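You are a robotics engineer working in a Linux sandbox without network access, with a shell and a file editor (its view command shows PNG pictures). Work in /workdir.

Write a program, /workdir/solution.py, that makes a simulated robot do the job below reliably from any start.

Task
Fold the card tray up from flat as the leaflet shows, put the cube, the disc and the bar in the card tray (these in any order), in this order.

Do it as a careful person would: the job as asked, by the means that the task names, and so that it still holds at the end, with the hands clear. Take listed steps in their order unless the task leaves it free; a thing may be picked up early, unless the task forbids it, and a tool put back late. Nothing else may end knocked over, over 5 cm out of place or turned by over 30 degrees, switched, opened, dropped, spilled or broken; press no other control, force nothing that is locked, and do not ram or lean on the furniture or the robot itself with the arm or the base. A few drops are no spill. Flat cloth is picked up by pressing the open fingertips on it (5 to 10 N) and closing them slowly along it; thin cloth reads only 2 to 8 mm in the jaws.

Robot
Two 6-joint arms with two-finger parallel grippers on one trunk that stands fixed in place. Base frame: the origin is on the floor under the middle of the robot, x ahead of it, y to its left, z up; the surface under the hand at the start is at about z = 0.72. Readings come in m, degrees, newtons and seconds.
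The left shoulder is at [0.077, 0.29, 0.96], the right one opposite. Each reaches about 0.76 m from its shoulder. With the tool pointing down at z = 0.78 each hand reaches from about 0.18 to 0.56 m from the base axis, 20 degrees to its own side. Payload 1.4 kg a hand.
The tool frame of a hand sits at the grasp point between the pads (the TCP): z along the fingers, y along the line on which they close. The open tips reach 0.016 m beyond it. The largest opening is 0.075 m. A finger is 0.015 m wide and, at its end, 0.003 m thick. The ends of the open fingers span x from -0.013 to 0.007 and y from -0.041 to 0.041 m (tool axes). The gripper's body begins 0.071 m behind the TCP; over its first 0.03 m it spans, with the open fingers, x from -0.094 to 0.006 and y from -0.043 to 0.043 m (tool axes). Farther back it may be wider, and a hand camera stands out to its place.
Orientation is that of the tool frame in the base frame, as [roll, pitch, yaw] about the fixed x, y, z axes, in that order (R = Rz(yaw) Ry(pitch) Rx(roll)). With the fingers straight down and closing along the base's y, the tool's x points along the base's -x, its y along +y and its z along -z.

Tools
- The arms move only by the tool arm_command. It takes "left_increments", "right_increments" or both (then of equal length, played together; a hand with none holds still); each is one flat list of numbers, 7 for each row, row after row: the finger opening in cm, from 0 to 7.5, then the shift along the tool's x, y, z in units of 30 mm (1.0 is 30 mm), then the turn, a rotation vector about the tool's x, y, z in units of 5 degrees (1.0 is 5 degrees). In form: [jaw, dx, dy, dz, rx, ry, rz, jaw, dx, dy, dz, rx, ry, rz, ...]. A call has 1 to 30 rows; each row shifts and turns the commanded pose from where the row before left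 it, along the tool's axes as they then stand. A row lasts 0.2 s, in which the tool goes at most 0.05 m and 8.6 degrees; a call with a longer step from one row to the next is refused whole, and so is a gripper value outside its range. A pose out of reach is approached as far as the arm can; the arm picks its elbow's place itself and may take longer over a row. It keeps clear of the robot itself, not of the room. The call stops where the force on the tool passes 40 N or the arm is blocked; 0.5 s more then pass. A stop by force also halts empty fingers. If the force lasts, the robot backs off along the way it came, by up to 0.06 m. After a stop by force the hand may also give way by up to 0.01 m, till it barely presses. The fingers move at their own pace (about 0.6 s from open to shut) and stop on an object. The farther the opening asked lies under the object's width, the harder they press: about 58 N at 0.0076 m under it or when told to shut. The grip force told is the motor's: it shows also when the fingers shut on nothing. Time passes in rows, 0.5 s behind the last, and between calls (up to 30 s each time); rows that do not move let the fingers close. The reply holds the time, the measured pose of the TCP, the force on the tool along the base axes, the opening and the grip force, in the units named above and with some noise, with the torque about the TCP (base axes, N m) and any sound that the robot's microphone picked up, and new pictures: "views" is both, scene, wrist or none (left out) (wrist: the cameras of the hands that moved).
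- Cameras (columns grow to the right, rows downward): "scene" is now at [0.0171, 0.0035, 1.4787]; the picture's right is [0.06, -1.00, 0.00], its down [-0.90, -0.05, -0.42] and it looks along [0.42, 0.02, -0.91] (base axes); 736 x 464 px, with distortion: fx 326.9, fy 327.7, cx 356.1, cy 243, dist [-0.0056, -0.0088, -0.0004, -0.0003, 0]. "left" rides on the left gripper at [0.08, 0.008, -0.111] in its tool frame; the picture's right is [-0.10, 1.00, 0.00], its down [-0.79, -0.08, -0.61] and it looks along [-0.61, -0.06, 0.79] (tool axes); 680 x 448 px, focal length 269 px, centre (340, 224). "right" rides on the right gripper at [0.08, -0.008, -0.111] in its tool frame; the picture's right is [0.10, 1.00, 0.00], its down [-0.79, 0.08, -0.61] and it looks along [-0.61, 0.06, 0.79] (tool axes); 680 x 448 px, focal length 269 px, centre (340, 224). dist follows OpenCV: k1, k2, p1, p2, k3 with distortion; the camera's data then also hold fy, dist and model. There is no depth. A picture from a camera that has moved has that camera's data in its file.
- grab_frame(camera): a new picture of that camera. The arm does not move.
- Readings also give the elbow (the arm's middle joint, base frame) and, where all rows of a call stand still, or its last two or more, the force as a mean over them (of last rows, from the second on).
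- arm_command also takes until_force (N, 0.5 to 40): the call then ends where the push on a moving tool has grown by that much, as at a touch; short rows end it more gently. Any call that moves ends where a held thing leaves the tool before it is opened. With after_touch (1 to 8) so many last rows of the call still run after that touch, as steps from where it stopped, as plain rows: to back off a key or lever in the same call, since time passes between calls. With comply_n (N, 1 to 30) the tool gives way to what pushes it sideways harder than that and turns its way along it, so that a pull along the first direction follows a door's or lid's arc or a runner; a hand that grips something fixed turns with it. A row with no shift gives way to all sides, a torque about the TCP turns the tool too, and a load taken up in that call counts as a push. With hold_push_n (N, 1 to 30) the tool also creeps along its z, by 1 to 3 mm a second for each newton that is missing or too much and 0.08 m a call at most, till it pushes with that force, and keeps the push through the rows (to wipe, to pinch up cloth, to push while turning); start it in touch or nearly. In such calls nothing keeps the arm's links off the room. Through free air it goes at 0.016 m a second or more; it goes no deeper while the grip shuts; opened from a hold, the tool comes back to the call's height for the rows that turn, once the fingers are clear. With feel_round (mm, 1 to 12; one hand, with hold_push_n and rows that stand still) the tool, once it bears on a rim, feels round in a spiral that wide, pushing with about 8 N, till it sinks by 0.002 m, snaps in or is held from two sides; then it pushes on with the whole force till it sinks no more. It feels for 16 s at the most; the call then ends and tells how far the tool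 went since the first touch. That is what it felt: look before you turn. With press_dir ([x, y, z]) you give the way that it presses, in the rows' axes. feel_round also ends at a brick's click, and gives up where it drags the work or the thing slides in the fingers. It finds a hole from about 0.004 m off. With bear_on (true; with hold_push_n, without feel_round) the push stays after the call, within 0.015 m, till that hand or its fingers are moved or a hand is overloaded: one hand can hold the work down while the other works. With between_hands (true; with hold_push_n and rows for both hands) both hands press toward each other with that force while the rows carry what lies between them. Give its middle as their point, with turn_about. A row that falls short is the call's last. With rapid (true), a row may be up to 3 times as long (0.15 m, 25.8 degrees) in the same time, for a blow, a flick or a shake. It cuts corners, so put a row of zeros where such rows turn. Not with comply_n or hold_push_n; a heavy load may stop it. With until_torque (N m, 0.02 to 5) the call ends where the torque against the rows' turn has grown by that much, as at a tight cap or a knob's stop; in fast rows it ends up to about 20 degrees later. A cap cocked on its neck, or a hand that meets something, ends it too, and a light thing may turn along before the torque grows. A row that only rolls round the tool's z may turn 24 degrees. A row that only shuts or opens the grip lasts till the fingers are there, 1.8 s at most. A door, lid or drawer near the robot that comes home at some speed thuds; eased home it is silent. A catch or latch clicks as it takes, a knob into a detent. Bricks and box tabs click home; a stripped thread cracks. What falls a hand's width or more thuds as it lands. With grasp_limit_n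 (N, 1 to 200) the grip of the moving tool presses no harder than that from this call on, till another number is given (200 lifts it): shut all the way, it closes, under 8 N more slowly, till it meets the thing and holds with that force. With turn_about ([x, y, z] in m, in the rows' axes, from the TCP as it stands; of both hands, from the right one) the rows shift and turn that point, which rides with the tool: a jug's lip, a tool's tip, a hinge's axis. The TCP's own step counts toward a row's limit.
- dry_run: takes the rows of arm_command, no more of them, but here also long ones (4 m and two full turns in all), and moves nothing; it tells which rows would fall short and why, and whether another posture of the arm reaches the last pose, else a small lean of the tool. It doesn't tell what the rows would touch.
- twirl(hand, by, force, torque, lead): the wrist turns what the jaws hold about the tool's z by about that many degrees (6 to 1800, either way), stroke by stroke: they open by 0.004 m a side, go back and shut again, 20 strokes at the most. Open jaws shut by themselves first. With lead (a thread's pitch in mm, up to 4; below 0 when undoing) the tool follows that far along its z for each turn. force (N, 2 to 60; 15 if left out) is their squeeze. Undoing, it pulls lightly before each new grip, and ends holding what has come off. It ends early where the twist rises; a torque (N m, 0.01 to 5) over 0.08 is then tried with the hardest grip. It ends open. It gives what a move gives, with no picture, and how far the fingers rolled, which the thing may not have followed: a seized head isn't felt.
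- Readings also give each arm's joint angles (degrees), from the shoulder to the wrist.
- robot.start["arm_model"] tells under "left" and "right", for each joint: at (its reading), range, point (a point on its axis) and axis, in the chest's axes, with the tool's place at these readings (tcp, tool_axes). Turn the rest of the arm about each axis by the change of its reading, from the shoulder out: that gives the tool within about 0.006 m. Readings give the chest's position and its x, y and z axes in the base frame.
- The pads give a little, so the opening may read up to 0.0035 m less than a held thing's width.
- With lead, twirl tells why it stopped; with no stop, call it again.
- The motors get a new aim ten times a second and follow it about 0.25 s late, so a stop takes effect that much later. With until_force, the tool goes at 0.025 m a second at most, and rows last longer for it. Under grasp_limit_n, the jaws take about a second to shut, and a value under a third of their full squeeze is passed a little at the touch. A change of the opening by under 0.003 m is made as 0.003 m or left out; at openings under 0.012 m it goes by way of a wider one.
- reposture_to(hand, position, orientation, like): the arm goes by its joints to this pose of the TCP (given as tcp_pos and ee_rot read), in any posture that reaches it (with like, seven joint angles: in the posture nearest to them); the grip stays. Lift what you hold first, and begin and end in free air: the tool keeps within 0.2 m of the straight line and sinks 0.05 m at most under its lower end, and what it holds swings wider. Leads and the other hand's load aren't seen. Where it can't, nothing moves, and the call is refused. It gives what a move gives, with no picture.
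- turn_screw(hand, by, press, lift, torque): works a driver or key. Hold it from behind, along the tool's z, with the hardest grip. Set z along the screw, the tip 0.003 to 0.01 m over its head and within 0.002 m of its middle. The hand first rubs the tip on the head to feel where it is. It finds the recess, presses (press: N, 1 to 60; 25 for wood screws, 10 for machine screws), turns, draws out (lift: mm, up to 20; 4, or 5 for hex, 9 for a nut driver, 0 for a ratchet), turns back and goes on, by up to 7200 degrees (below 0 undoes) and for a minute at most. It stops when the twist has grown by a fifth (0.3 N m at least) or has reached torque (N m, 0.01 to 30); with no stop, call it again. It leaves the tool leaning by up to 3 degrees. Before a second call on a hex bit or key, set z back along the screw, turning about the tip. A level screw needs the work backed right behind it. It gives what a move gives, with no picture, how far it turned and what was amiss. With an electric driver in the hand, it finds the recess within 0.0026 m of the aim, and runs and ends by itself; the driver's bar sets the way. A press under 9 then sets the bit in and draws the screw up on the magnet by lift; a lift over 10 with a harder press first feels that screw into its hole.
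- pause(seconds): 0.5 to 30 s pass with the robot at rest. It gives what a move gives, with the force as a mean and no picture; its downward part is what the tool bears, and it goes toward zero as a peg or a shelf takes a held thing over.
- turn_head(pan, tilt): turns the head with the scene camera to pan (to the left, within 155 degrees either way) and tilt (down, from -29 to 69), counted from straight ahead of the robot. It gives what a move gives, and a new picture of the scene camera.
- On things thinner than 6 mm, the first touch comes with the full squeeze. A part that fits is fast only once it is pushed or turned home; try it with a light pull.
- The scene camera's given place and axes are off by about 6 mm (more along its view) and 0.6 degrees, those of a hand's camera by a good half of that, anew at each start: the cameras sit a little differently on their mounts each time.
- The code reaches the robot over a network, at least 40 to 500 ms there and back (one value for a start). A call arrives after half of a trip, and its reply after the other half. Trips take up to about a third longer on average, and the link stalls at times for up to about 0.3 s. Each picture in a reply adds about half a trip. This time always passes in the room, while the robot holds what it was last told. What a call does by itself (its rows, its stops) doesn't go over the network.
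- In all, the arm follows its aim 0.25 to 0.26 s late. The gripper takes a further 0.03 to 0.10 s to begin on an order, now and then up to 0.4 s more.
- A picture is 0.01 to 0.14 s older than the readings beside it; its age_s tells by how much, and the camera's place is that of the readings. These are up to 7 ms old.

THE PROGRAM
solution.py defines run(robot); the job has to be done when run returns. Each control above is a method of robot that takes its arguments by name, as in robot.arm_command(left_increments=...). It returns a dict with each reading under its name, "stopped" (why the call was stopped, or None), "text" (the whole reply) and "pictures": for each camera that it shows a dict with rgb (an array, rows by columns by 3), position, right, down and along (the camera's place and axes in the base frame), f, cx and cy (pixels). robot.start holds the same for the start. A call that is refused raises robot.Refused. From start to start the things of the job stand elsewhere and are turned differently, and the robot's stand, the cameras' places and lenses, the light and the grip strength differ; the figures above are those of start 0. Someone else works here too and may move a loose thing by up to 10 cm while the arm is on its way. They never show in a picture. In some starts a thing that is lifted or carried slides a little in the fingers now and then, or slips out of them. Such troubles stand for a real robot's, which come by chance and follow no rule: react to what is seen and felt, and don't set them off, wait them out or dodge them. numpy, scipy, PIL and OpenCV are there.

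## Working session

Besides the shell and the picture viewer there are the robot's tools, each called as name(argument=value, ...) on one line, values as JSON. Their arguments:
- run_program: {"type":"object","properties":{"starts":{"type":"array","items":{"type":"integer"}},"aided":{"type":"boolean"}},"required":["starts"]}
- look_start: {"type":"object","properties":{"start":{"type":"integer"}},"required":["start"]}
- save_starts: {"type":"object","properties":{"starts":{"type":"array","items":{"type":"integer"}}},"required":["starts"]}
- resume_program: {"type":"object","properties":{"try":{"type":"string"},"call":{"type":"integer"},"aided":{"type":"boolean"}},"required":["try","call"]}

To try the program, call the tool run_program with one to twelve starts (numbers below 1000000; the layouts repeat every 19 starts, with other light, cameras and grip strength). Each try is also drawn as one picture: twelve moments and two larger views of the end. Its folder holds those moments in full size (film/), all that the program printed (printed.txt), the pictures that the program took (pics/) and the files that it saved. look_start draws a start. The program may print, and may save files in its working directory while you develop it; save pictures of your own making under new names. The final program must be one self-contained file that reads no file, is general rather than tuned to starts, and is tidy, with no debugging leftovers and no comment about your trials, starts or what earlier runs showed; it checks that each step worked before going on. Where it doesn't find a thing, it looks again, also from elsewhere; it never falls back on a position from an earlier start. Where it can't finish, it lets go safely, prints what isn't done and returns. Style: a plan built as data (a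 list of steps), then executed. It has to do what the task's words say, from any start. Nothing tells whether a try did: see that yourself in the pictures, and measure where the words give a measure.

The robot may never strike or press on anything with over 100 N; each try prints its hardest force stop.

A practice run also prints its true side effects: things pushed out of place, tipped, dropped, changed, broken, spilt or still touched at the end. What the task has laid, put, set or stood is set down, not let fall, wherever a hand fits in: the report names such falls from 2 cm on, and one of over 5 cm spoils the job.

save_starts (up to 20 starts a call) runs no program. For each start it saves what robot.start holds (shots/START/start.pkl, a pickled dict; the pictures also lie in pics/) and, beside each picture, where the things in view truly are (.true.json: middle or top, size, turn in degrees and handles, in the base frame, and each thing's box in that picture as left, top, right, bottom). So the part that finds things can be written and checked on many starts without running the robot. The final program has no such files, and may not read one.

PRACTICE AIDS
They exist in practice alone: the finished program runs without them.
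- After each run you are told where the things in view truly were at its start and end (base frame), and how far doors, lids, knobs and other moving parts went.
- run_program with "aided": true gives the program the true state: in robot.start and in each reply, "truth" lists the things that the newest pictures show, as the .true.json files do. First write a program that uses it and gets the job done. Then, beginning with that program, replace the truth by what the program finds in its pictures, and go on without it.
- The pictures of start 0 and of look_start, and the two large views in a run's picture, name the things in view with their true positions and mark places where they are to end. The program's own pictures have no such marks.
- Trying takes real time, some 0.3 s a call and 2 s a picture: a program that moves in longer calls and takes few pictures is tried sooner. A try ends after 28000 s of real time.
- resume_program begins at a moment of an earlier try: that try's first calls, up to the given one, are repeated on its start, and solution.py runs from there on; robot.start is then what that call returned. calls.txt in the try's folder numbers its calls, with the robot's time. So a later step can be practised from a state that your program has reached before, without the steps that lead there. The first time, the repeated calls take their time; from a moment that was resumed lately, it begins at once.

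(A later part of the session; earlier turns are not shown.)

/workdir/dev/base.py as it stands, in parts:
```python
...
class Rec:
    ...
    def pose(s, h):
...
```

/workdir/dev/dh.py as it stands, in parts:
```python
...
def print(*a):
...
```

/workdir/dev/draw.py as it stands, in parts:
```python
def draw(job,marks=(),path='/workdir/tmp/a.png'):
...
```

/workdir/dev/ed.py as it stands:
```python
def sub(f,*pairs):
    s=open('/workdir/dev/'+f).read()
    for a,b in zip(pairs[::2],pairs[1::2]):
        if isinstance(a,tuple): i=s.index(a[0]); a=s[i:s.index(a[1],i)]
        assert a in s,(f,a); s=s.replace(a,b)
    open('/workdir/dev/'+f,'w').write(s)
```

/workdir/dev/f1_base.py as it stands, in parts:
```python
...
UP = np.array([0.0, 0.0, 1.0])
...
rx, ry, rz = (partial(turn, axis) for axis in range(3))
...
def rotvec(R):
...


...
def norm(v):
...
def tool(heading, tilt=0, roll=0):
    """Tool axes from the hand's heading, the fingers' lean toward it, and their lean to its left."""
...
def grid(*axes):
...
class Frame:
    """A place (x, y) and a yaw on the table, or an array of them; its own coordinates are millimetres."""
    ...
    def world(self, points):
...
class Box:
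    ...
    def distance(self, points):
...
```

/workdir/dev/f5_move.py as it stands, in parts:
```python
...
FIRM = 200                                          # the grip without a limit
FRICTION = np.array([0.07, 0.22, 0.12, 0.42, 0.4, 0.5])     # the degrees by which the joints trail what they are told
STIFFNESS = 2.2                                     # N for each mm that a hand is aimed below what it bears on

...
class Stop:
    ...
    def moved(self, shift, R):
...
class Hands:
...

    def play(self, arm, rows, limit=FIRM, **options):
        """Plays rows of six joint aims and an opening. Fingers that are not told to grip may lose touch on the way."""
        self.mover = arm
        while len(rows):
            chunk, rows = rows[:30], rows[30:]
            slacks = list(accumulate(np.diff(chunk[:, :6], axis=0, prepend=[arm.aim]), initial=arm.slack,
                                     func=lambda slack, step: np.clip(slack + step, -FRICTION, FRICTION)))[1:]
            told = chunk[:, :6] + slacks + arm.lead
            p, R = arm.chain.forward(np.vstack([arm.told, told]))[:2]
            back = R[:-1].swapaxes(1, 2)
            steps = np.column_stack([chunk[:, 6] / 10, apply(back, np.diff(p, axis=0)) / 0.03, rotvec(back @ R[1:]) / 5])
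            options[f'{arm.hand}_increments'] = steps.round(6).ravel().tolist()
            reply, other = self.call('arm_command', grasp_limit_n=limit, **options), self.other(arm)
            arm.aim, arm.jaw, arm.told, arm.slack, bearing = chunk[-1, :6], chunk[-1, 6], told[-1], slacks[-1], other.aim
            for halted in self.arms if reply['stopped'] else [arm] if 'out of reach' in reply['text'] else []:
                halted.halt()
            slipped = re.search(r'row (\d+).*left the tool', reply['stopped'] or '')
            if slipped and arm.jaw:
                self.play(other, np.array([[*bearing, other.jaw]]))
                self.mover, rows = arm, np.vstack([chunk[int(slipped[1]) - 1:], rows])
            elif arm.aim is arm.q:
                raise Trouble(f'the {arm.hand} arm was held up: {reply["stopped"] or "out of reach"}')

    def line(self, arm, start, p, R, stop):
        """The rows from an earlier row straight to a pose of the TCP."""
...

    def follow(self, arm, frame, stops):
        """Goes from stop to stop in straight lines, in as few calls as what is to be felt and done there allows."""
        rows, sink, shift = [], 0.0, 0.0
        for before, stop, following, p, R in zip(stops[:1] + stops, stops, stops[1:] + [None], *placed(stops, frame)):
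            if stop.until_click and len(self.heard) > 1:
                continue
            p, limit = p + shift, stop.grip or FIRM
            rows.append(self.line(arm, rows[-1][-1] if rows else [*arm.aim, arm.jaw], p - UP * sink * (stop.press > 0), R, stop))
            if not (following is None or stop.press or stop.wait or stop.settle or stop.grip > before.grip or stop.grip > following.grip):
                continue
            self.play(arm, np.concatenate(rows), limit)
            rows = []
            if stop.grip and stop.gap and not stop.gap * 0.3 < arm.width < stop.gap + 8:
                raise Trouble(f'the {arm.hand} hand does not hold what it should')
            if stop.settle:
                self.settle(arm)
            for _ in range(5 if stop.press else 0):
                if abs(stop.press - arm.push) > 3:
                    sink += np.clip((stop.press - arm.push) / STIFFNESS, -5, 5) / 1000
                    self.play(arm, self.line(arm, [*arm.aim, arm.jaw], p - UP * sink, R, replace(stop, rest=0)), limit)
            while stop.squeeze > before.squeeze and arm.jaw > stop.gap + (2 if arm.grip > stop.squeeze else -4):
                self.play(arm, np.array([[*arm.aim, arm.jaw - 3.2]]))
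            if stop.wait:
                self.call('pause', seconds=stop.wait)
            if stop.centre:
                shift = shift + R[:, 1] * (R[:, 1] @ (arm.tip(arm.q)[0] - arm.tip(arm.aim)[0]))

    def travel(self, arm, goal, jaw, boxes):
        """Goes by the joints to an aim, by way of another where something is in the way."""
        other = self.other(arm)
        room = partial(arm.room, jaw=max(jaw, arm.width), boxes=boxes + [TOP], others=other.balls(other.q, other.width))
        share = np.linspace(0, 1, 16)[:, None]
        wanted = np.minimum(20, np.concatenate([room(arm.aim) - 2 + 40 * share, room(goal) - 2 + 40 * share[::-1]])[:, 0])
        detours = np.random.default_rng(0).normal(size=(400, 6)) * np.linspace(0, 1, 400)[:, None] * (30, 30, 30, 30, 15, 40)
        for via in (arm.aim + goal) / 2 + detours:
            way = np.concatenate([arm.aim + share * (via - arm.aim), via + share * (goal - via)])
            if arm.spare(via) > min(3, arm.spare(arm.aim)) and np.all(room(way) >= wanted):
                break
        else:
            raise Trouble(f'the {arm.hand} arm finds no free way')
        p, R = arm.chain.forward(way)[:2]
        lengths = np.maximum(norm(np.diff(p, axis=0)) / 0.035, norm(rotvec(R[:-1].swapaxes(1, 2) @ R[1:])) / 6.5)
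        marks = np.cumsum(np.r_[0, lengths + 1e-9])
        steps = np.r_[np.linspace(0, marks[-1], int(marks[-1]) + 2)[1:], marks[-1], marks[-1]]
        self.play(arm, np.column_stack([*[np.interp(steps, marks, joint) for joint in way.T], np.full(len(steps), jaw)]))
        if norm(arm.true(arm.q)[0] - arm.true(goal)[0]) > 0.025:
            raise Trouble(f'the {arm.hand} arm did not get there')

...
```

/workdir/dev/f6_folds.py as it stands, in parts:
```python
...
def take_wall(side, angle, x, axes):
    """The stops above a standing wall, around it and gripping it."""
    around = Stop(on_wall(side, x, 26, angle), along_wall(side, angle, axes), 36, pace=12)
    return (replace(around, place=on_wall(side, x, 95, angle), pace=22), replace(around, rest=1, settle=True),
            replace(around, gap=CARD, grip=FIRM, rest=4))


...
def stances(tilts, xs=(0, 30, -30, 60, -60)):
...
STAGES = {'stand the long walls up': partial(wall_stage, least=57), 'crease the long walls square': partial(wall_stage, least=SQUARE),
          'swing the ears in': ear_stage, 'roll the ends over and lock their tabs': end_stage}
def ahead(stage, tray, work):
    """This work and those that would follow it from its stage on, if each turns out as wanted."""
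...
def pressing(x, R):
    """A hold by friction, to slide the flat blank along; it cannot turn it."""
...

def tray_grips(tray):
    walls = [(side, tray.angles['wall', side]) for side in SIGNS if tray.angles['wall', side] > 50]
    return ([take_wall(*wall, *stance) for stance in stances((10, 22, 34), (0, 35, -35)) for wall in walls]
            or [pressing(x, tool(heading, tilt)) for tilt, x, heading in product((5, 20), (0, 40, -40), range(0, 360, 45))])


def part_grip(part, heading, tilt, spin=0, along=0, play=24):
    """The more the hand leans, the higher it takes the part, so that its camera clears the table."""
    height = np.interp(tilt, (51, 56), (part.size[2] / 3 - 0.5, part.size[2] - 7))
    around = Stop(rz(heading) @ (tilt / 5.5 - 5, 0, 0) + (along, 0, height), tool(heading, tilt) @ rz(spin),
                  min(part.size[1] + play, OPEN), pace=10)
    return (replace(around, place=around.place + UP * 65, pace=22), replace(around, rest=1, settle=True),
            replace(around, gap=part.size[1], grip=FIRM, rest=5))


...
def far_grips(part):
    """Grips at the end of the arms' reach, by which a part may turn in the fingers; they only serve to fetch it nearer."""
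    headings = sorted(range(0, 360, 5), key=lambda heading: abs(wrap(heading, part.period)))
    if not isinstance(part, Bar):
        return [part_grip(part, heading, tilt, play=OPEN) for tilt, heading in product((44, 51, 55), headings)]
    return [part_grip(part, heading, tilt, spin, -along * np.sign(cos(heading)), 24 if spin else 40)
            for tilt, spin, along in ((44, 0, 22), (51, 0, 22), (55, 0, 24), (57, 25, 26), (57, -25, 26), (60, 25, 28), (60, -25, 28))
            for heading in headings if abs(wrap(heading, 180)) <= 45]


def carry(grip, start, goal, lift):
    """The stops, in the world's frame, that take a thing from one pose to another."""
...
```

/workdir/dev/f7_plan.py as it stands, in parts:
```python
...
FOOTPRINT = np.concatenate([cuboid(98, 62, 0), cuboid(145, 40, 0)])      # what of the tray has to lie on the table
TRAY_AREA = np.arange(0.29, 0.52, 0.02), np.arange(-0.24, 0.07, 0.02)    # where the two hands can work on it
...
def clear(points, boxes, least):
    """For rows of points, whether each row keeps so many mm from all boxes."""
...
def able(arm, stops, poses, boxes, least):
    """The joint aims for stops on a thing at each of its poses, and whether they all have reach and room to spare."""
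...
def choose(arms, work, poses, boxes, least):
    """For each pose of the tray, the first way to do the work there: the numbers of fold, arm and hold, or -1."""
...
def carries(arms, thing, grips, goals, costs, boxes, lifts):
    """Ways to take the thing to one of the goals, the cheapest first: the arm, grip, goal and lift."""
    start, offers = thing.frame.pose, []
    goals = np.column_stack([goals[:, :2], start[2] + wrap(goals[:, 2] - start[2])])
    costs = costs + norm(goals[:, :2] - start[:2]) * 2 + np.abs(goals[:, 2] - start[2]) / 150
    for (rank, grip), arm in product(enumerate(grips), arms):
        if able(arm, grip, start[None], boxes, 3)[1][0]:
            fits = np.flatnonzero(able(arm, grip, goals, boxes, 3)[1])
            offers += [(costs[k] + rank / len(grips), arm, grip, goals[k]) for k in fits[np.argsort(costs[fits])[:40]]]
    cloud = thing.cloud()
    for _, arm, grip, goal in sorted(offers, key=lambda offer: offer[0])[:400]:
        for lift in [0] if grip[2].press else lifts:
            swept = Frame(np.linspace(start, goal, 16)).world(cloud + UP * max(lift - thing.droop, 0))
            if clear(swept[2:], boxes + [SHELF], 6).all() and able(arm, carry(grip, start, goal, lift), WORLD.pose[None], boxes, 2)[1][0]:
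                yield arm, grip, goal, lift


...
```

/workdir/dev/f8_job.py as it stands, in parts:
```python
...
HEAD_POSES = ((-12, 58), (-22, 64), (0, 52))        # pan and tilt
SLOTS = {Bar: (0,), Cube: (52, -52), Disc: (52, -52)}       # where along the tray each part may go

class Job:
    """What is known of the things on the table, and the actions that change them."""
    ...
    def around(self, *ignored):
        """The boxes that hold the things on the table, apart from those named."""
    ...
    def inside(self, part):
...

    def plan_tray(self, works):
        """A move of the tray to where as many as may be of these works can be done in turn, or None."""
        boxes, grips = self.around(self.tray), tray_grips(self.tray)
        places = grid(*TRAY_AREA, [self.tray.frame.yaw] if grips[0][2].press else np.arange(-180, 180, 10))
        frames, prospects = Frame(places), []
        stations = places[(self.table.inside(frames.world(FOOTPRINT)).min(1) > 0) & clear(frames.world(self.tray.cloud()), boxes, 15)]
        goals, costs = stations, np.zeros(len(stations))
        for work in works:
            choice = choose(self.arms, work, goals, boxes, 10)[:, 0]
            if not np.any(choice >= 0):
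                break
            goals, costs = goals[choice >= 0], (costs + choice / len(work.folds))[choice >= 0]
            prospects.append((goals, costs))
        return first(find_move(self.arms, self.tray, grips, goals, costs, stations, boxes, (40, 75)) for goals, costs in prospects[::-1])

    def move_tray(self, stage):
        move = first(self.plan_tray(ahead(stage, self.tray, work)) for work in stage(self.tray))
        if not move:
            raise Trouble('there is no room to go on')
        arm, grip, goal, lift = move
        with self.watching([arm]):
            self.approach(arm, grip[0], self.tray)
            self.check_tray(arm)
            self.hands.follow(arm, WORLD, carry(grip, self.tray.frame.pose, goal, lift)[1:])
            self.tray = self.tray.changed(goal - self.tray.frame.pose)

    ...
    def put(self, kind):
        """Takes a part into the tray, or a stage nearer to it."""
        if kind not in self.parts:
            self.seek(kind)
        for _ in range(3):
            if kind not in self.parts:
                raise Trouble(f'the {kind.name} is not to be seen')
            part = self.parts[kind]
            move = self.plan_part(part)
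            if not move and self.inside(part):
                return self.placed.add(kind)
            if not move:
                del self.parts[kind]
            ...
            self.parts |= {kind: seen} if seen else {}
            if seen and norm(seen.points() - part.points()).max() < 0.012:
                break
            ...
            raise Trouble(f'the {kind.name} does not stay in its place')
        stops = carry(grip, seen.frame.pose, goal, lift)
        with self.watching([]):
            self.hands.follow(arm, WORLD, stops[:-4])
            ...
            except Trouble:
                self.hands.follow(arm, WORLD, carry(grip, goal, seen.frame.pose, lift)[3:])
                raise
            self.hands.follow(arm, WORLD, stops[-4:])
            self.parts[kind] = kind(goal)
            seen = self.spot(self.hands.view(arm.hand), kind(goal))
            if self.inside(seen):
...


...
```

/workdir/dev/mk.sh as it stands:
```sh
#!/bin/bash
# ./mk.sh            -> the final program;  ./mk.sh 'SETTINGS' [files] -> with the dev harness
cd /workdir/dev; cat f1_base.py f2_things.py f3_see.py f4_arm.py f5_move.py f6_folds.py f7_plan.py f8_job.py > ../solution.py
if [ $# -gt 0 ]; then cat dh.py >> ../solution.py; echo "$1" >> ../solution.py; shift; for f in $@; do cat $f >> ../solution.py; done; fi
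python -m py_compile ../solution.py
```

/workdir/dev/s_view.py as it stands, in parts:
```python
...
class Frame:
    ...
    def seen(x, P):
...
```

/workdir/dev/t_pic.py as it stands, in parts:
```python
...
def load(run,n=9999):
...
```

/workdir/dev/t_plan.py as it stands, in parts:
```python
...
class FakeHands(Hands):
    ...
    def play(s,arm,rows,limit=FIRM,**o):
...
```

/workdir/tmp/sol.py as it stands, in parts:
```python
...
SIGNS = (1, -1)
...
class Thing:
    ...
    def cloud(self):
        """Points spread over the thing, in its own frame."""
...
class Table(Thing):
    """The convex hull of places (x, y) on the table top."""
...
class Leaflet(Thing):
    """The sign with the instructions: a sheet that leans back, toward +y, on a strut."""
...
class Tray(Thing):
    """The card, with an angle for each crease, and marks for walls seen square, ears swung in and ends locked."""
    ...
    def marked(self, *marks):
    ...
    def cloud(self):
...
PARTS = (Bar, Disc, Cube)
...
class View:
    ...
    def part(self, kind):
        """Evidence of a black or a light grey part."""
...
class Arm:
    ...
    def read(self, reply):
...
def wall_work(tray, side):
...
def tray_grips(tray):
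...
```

```bash
cd /workdir/dev; cat >> t_pic.py <<'E'
exec(open('/workdir/dev/draw.py').read())
def job_at(run,n=9999):
    d=load(run,n)
    class R: start=d['start']
    job=Job(R)
    for a,v in zip(job.hands.arms,d['arms']): a.__dict__.update(v)
    job.table,job.tray,job.leaflet=Table(d['table']),Tray(*d['tray']).marked(*d['marks']),Leaflet(d['leaflet'])
    job.parts={k:k(d['parts'][k.name]) for k in PARTS if k.name in d['parts']}; job.placed={k for k in PARTS if k.name in d['placed']}; job.d=d
    return job
E
python - <<'E'
from t_pic import *
np.set_printoptions(precision=3)
job=job_at('078:1'); print(job.leaflet.frame.pose, job.d['known']['leaflet'], job.leaflet.frame.world(rx(-27)@(0,0,148)))
work=wall_work(job.tray,1); boxes=job.around(job.tray)
places=grid(*TRAY_AREA,np.arange(-180,180,10)); frames=Frame(places)
on=job.table.inside(frames.world(FOOTPRINT)).min(1)>0; cl=clear(frames.world(job.tray.cloud()),boxes,15)
print(on.sum(),cl.sum(),(on&cl).sum()); st=places[on&cl]
for least in (10,3):
    ch=choose(job.arms,work,st,boxes,least); print(least,(ch[:,0]>=0).sum()); print(np.column_stack([st,ch])[ch[:,0]>=0][:12])
print([(i,arm.hand[0]) for i,g in enumerate(tray_grips(job.tray)) for arm in job.arms if able(arm,g,job.tray.frame.pose[None],boxes,3)[1][0]])
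print(min(b.distance(job.tray.frame.world(job.tray.cloud())).min() for b in boxes))
draw(job,st)
E
```

```text
[   0.487   -0.219 -118.317] {'name': 'leaflet', 'centre': [0.577, -0.252, 0.853], 'size': [0.42, 0.193, 0.265], 'yaw': -118.0, 'tilt': 0, 'foot_top_z': [0.72, 0.985]} [ 0.546 -0.251  0.852]
5294 618 244
10 26
[[   0.29   -0.18  -80.     39.      1.      0.  ]
 [   0.29   -0.16  -80.     39.      1.      0.  ]
 [   0.29   -0.14 -100.     28.      0.      0.  ]
 [   0.29   -0.14  -80.     35.      1.      0.  ]
 [   0.29   -0.14  -70.     25.      1.      0.  ]
 [   0.29   -0.12 -110.     14.      0.      0.  ]
 [   0.29   -0.12 -100.     24.      0.      0.  ]
 [   0.29   -0.12  -90.     38.      0.      0.  ]
 [   0.29   -0.12  -80.     35.      1.      0.  ]
 [   0.29   -0.12  -70.     21.      1.      0.  ]
 [   0.29   -0.1  -110.      6.      0.      0.  ]
 [   0.29   -0.1  -100.     20.      0.      0.  ]]
3 41
[[   0.29   -0.18 -100.     18.      0.      0.  ]
 [   0.29   -0.18  -80.     39.      1.      0.  ]
 [   0.29   -0.16 -100.     14.      0.      0.  ]
 [   0.29   -0.16  -90.     28.      0.      0.  ]
 [   0.29   -0.16  -80.     35.      1.      0.  ]
 [   0.29   -0.14 -110.      0.      0.      0.  ]
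 [   0.29   -0.14 -100.     10.      0.      0.  ]
 [   0.29   -0.14  -90.     24.      0.      0.  ]
 [   0.29   -0.14  -80.     35.      1.      0.  ]
 [   0.29   -0.14  -70.     19.      1.      0.  ]
 [   0.29   -0.12 -120.      0.      0.      0.  ]
 [   0.29   -0.12 -110.      0.      0.      0.  ]]
[(4, 'r'), (11, 'l'), (17, 'l')]
0.022620289618817808
```

View /workdir/tmp/a.png

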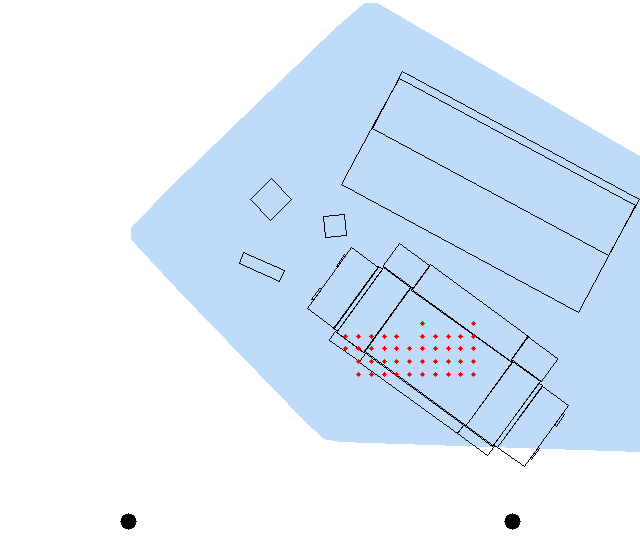

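```bash
cd /workdir/dev; python - <<'E'
from ed import sub
sub('f5_move.py', "norm(rotvec(R[:-1].swapaxes(1, 2) @ R[1:])) / 6.5)\n        marks", "norm(rotvec(R[:-1].swapaxes(1, 2) @ R[1:])) / 6.5)\n        lengths = np.maximum(lengths, np.abs(np.diff(way, axis=0)).max(1) / 6)\n        marks",
 "STIFFNESS = 2.2 ", "STIFFNESS = 3.0 ", "range(5 if stop.press else 0)", "range(6 if stop.press else 0)")
sub('f6_folds.py', ('def tray_grips(', 'def part_grip('), '''def tray_grips(tray):
    walls = [(side, tray.angles['wall', side]) for side in SIGNS if tray.angles['wall', side] > 50]
    holds = [take_wall(*wall, *stance) for stance in stances((10, 22, 34), (0, 35, -35)) + stances((0, 15, 30, 42), (55, -55)) for wall in walls]
    slides = [pressing(x, tool(heading, tilt)) for tilt, x, heading in product((5, 20), (0, 40, -40), range(0, 360, 45))]
    return holds + slides * (len(walls) < 2)


''', "tilt / 5.5 - 5", "tilt / 5 - 4", "((44, 0, 22), (51, 0, 22), (55, 0, 24), (57, 25, 26), (57, -25, 26), (60, 25, 28), (60, -25, 28))",
 "((44, 0, 22), (51, 0, 24), (55, 0, 26), (57, 25, 28), (57, -25, 28), (60, 25, 30), (60, -25, 30))",
 "replace(around, rest=1, settle=True),\n            replace(around, gap=part.size[1]", "replace(around, rest=1, settle=tilt < 52),\n            replace(around, gap=part.size[1]")
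sub('f7_plan.py', "fits = np.flatnonzero(able(arm, grip, goals, boxes, 3)[1])", """fits = np.flatnonzero(np.abs(goals[:, 2] - start[2]) < (1 if grip[2].press else 360))
            fits = fits[able(arm, grip, goals[fits], boxes, 3)[1]]""")
sub('f8_job.py', "(52, -52), Disc: (52, -52)", "(49, -49), Disc: (49, -49)",
 "[self.tray.frame.yaw] if grips[0][2].press else np.arange(-180, 180, 10))", "self.tray.frame.yaw + np.arange(0, 1 if grips[0][2].press else 360, 10))",
 "def plan_tray(self, works):", "def plan_tray(self, works, margin):", "boxes, 15)]", "boxes, 5 + margin)]", "choose(self.arms, work, goals, boxes, 10)", "choose(self.arms, work, goals, boxes, margin)",
 "self.plan_tray(ahead(stage, self.tray, work)) for work in stage(self.tray))", "self.plan_tray(ahead(stage, self.tray, work), margin) for margin in (10, 5) for work in stage(self.tray))",
 "for _ in range(3):\n            if kind not in self.parts:", "for _ in range(5):\n            if kind not in self.parts:", ".max() < 0.012:", ".max() < 0.008:",
 """        stops = carry(grip, seen.frame.pose, goal, lift)
""", """        deeper = [stop.moved(-UP * min(2 * self.tries[kind], 6), np.eye(3)) for stop in grip]       # after each grip that missed
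        stops = carry(deeper, seen.frame.pose, goal, lift)
        self.tries[kind] += 1
""", "            self.parts[kind] = kind(goal)\n", "            self.parts[kind], self.tries[kind] = kind(goal), 0\n", "carry(grip, goal, seen.frame.pose, lift)[3:]", "carry(deeper, goal, seen.frame.pose, lift)[3:]")
E
python - <<'E'
from t_pic import *
import time
np.set_printoptions(precision=3)
job=job_at('078:1'); stage=STAGES['stand the long walls up']
for m in (10,5):
    t=time.time(); mv=job.plan_tray(ahead(stage,job.tray,stage(job.tray)[0]),m); print(m,mv and (mv[0].hand,mv[1][2].place,mv[1][2].press,mv[2],mv[3]),time.time()-t)
E
```

```text
10 ('right', array([-35.   , -69.067,  26.374]), 0, array([  0.35,  -0.1 , -86.03]), 75) 4.742823600769043
5 ('right', array([-35.   , -69.067,  26.374]), 0, array([   0.35,   -0.2 , -116.03]), 25) 5.7431604862213135
```

```bash
cd /workdir/dev; python lg.py 078:1 302 326 | cut -c1-100; sed -n '/stand r/p' ../runs/078_start4/trace.txt | cut -c1-100
```

```text
303 r 10 tip [ 3.3 -0.6  2. ] h45 t5 r-1 F [ 5.8 -2.2 18.1] jaw 70/69.4 g0  
304 r 1 tip [ 3.  -0.2  2.8] h45 t5 r-1 F [-0.2  0.5  6.5] jaw 70/69.5 g0  
305 r 1 tip [ 3.1 -0.9  1.2] h45 t5 r-1 F [ 5.2 -0.4 26.6] jaw 70/69.4 g0  
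306 r 2 tip [ 1.8 -0.1  4. ] h45 t5 r-1 F [ 1.7  0.  -1.5] jaw 70/69.7 g0  
307 r 2 tip [ 2.4 -0.1  1.2] h45 t5 r-1 F [ 3.4 -1.7 25.3] jaw 70/69.4 g0  
308 r 2 tip [1.9 0.6 4. ] h45 t5 r-1 F [-0.4  1.4 -3.2] jaw 70/69.7 g0  
309 r 1 tip [2.3 1.9 3.6] h45 t5 r-1 F [ 1.7  0.2 -1.4] jaw 70/69.7 g0  
310 r 1 tip [2.1 1.8 1.7] h45 t5 r-1 F [ 6.1 -0.2 22. ] jaw 70/69.4 g0  
311 r 1 tip [2.2 1.8 3. ] h45 t5 r-1 F [-1.1  2.7  2.7] jaw 70/69.7 g0  
312 r 1 tip [3.1 1.3 0.4] h45 t5 r-1 F [ 5.8 -0.6 30.3] jaw 70/69.2 g0  
313 r 1 tip [1.9 1.9 2.7] h45 t5 r-1 F [0.7 2.4 5.9] jaw 70/69.5 g0  
314 r 1 tip [2.4 1.8 1.4] h45 t5 r-1 F [ 6.8 -2.4 25.9] jaw 70/69.4 g0  
315 r 6 tip [-0.9 -1.3  0.5] h44 t14 r-3 F [13.9  4.2 32.3] jaw 70/69.0 g0  
316 r 1 tip [-21.2 -10.1   3.9] h44 t9 r-1 F [ 0.  -0.9  1.6] jaw 70/69.7 g0  
317 r 1 tip [-29.3 -13.9   1.4] h44 t6 r-1 F [ 4.2  0.2 24.1] jaw 70/69.4 g0  
318 r 1 tip [-29.9 -13.2   3.1] h44 t6 r-1 F [ 2.2 -0.5  1.6] jaw 70/69.7 g0  
319 r 1 tip [-29.2 -13.6   1.3] h44 t6 r-1 F [ 5.3  0.1 27.8] jaw 70/69.4 g0  
320 r 1 tip [-29.6 -13.4   3. ] h44 t6 r-1 F [ 2.9 -1.   2.2] jaw 70/69.7 g0  
321 r 6 tip [-61.8 -28.4   2.6] h45 t7 r-1 F [5.2 0.2 5.8] jaw 70/69.7 g0  
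322 r 1 tip [-61.5 -28.2   1.9] h45 t7 r-1 F [ 7.   0.3 17.1] jaw 70/69.5 g0  
323 r 1 tip [-61.7 -28.1   2.3] h45 t7 r-1 F [ 4.1 -0.  12.4] jaw 70/69.5 g0  
324 r 1 tip [-61.7 -28.1   2.3] h45 t7 r-1 F [ 3.7  0.1 11.7] jaw 70/69.5 g0  
325 r 2 tip [-61.7 -28.1   2.3] h45 t7 r-1 F [ 3.7  0.6 12.2] jaw 70/69.5 g0  
326 r 7 tip [-68.7 -26.9  76.2] h45 t5 r1 F [-0.  -0.6 -2.5] jaw 70/69.7 g0  
70 t146 stand r10@44 q0.96 (0.356,-0.148,-101) err [ 5.9 -4.5] -1 w+ 11/11 
99 t220 stand r11@72 q1.00 (0.367,-0.150,-101) err [ 6.1 -5.1] -1 w+ 26/23 
125 t294 stand r10@101 q0.99 (0.363,-0.150,-101) err [ 4.9 -5.3] 0 w- 12/12 w+ 23/23 
159 t374 stand r11@127 q0.99 (0.356,-0.150,-101) err [ 4.4 -4.2] -0 w- 28/28 
177 t400 stand r9@161 q1.00 (0.393,-0.153,-102) err [ 5.5 -5.2] -0 w- 24/27 
191 t424 stand r8@179 q1.00 (0.397,-0.155,-103) err [ 6.  -5.6] -1 
216 t480 stand r10@193 q0.99 (0.394,-0.154,-102) err [ 5.5 -5.3] -0 w- 73/72 
228 t513 stand r10@218 q0.97 (0.369,-0.139,-51) err [ 4.9 -3.3] -1 
```

```bash
cd /workdir/dev; python - <<'E'
from ed import sub
sub('f5_move.py', "def play(self, arm, rows, limit=FIRM, **options):", "def play(self, arm, rows, limit=FIRM, free=True, **options):",
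'''"""Plays rows of six joint aims and an opening. Fingers that are not told to grip may lose touch on the way."""''',
'''"""Plays rows of six joint aims and an opening, making up for friction if the joints are free to follow.

        Fingers that are not told to grip may lose touch on the way.
        """''',
"np.clip(slack + step, -FRICTION", "np.clip(slack + step * free, -FRICTION",
('            for _ in range(6 if stop.press', '            while stop.squeeze'), '''            if stop.press:
                sink = self.bear(arm, p, R, stop, sink)
''',
"    def follow(self, arm", '''    def bear(self, arm, p, R, stop, sink):
        """Aims deeper or less deep below a pose until the hand presses as it should; gives that depth."""
        stiffness = STIFFNESS
        for _ in range(6):
            missing = stop.press - arm.push
            if abs(missing) > 3:
                sink += np.clip(missing / stiffness, -5, 5) / 1000
                self.play(arm, self.line(arm, [*arm.aim, arm.jaw], p - UP * sink, R, replace(stop, rest=0)), stop.grip or FIRM, free=False)
                stiffness *= 1.6 if missing * (stop.press - arm.push) < 0 else 1
        return sink

    def follow(self, arm''', "STIFFNESS = 3.0 ", "STIFFNESS = 2.5 ",
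"            p, limit = p + shift, stop.grip or FIRM\n", "            p = p + shift\n", "self.play(arm, np.concatenate(rows), limit)", "self.play(arm, np.concatenate(rows), stop.grip or FIRM)")
E
(python t_plan.py 1 12 11) 2>&1 | uniq | cut -c1-60,200-400 & (python t_plan.py 7 9 18) 2>&1 | uniq | cut -c1-60,200-400; wait; ./mk.sh 'FIRST=0'
```

```text
7 [   0.305   -0.135 -102.   ] r:w+13 r:w+26 r:w+72 [r 0.33,l:part3 | ok 18s rows 2745
9 [  0.442  -0.201 -99.   ] r:w+13 r:w+26 r:w-13 r:w-26 r:w-part3 | ok 15s rows 2715
18 [   0.455   -0.091 -166.   ] r:w+13 r:w+26 r:w+72 r:w-13 rt1 l:part1 l:part2 l:part2 l:part3 | ok 24s rows 2996
1 [   0.28    -0.202 -126.   ] r:w+13 r:w+26 r:w-13 r:w-26 [o-90 l:part1 l:part2 r:part3 | ok 27s rows 2813
12 [   0.323   -0.147 -164.   ] r:w+13 r:w+26 r:w+72 r:w-13 rt1 r:part2 l:part3 | ok 19s rows 2847
11 [   0.292   -0.041 -131.   ] r:w+13 r:w+26 r:w+72 r:w-13 t1 l:part2 l:part3 | ok 25s rows 2977
```

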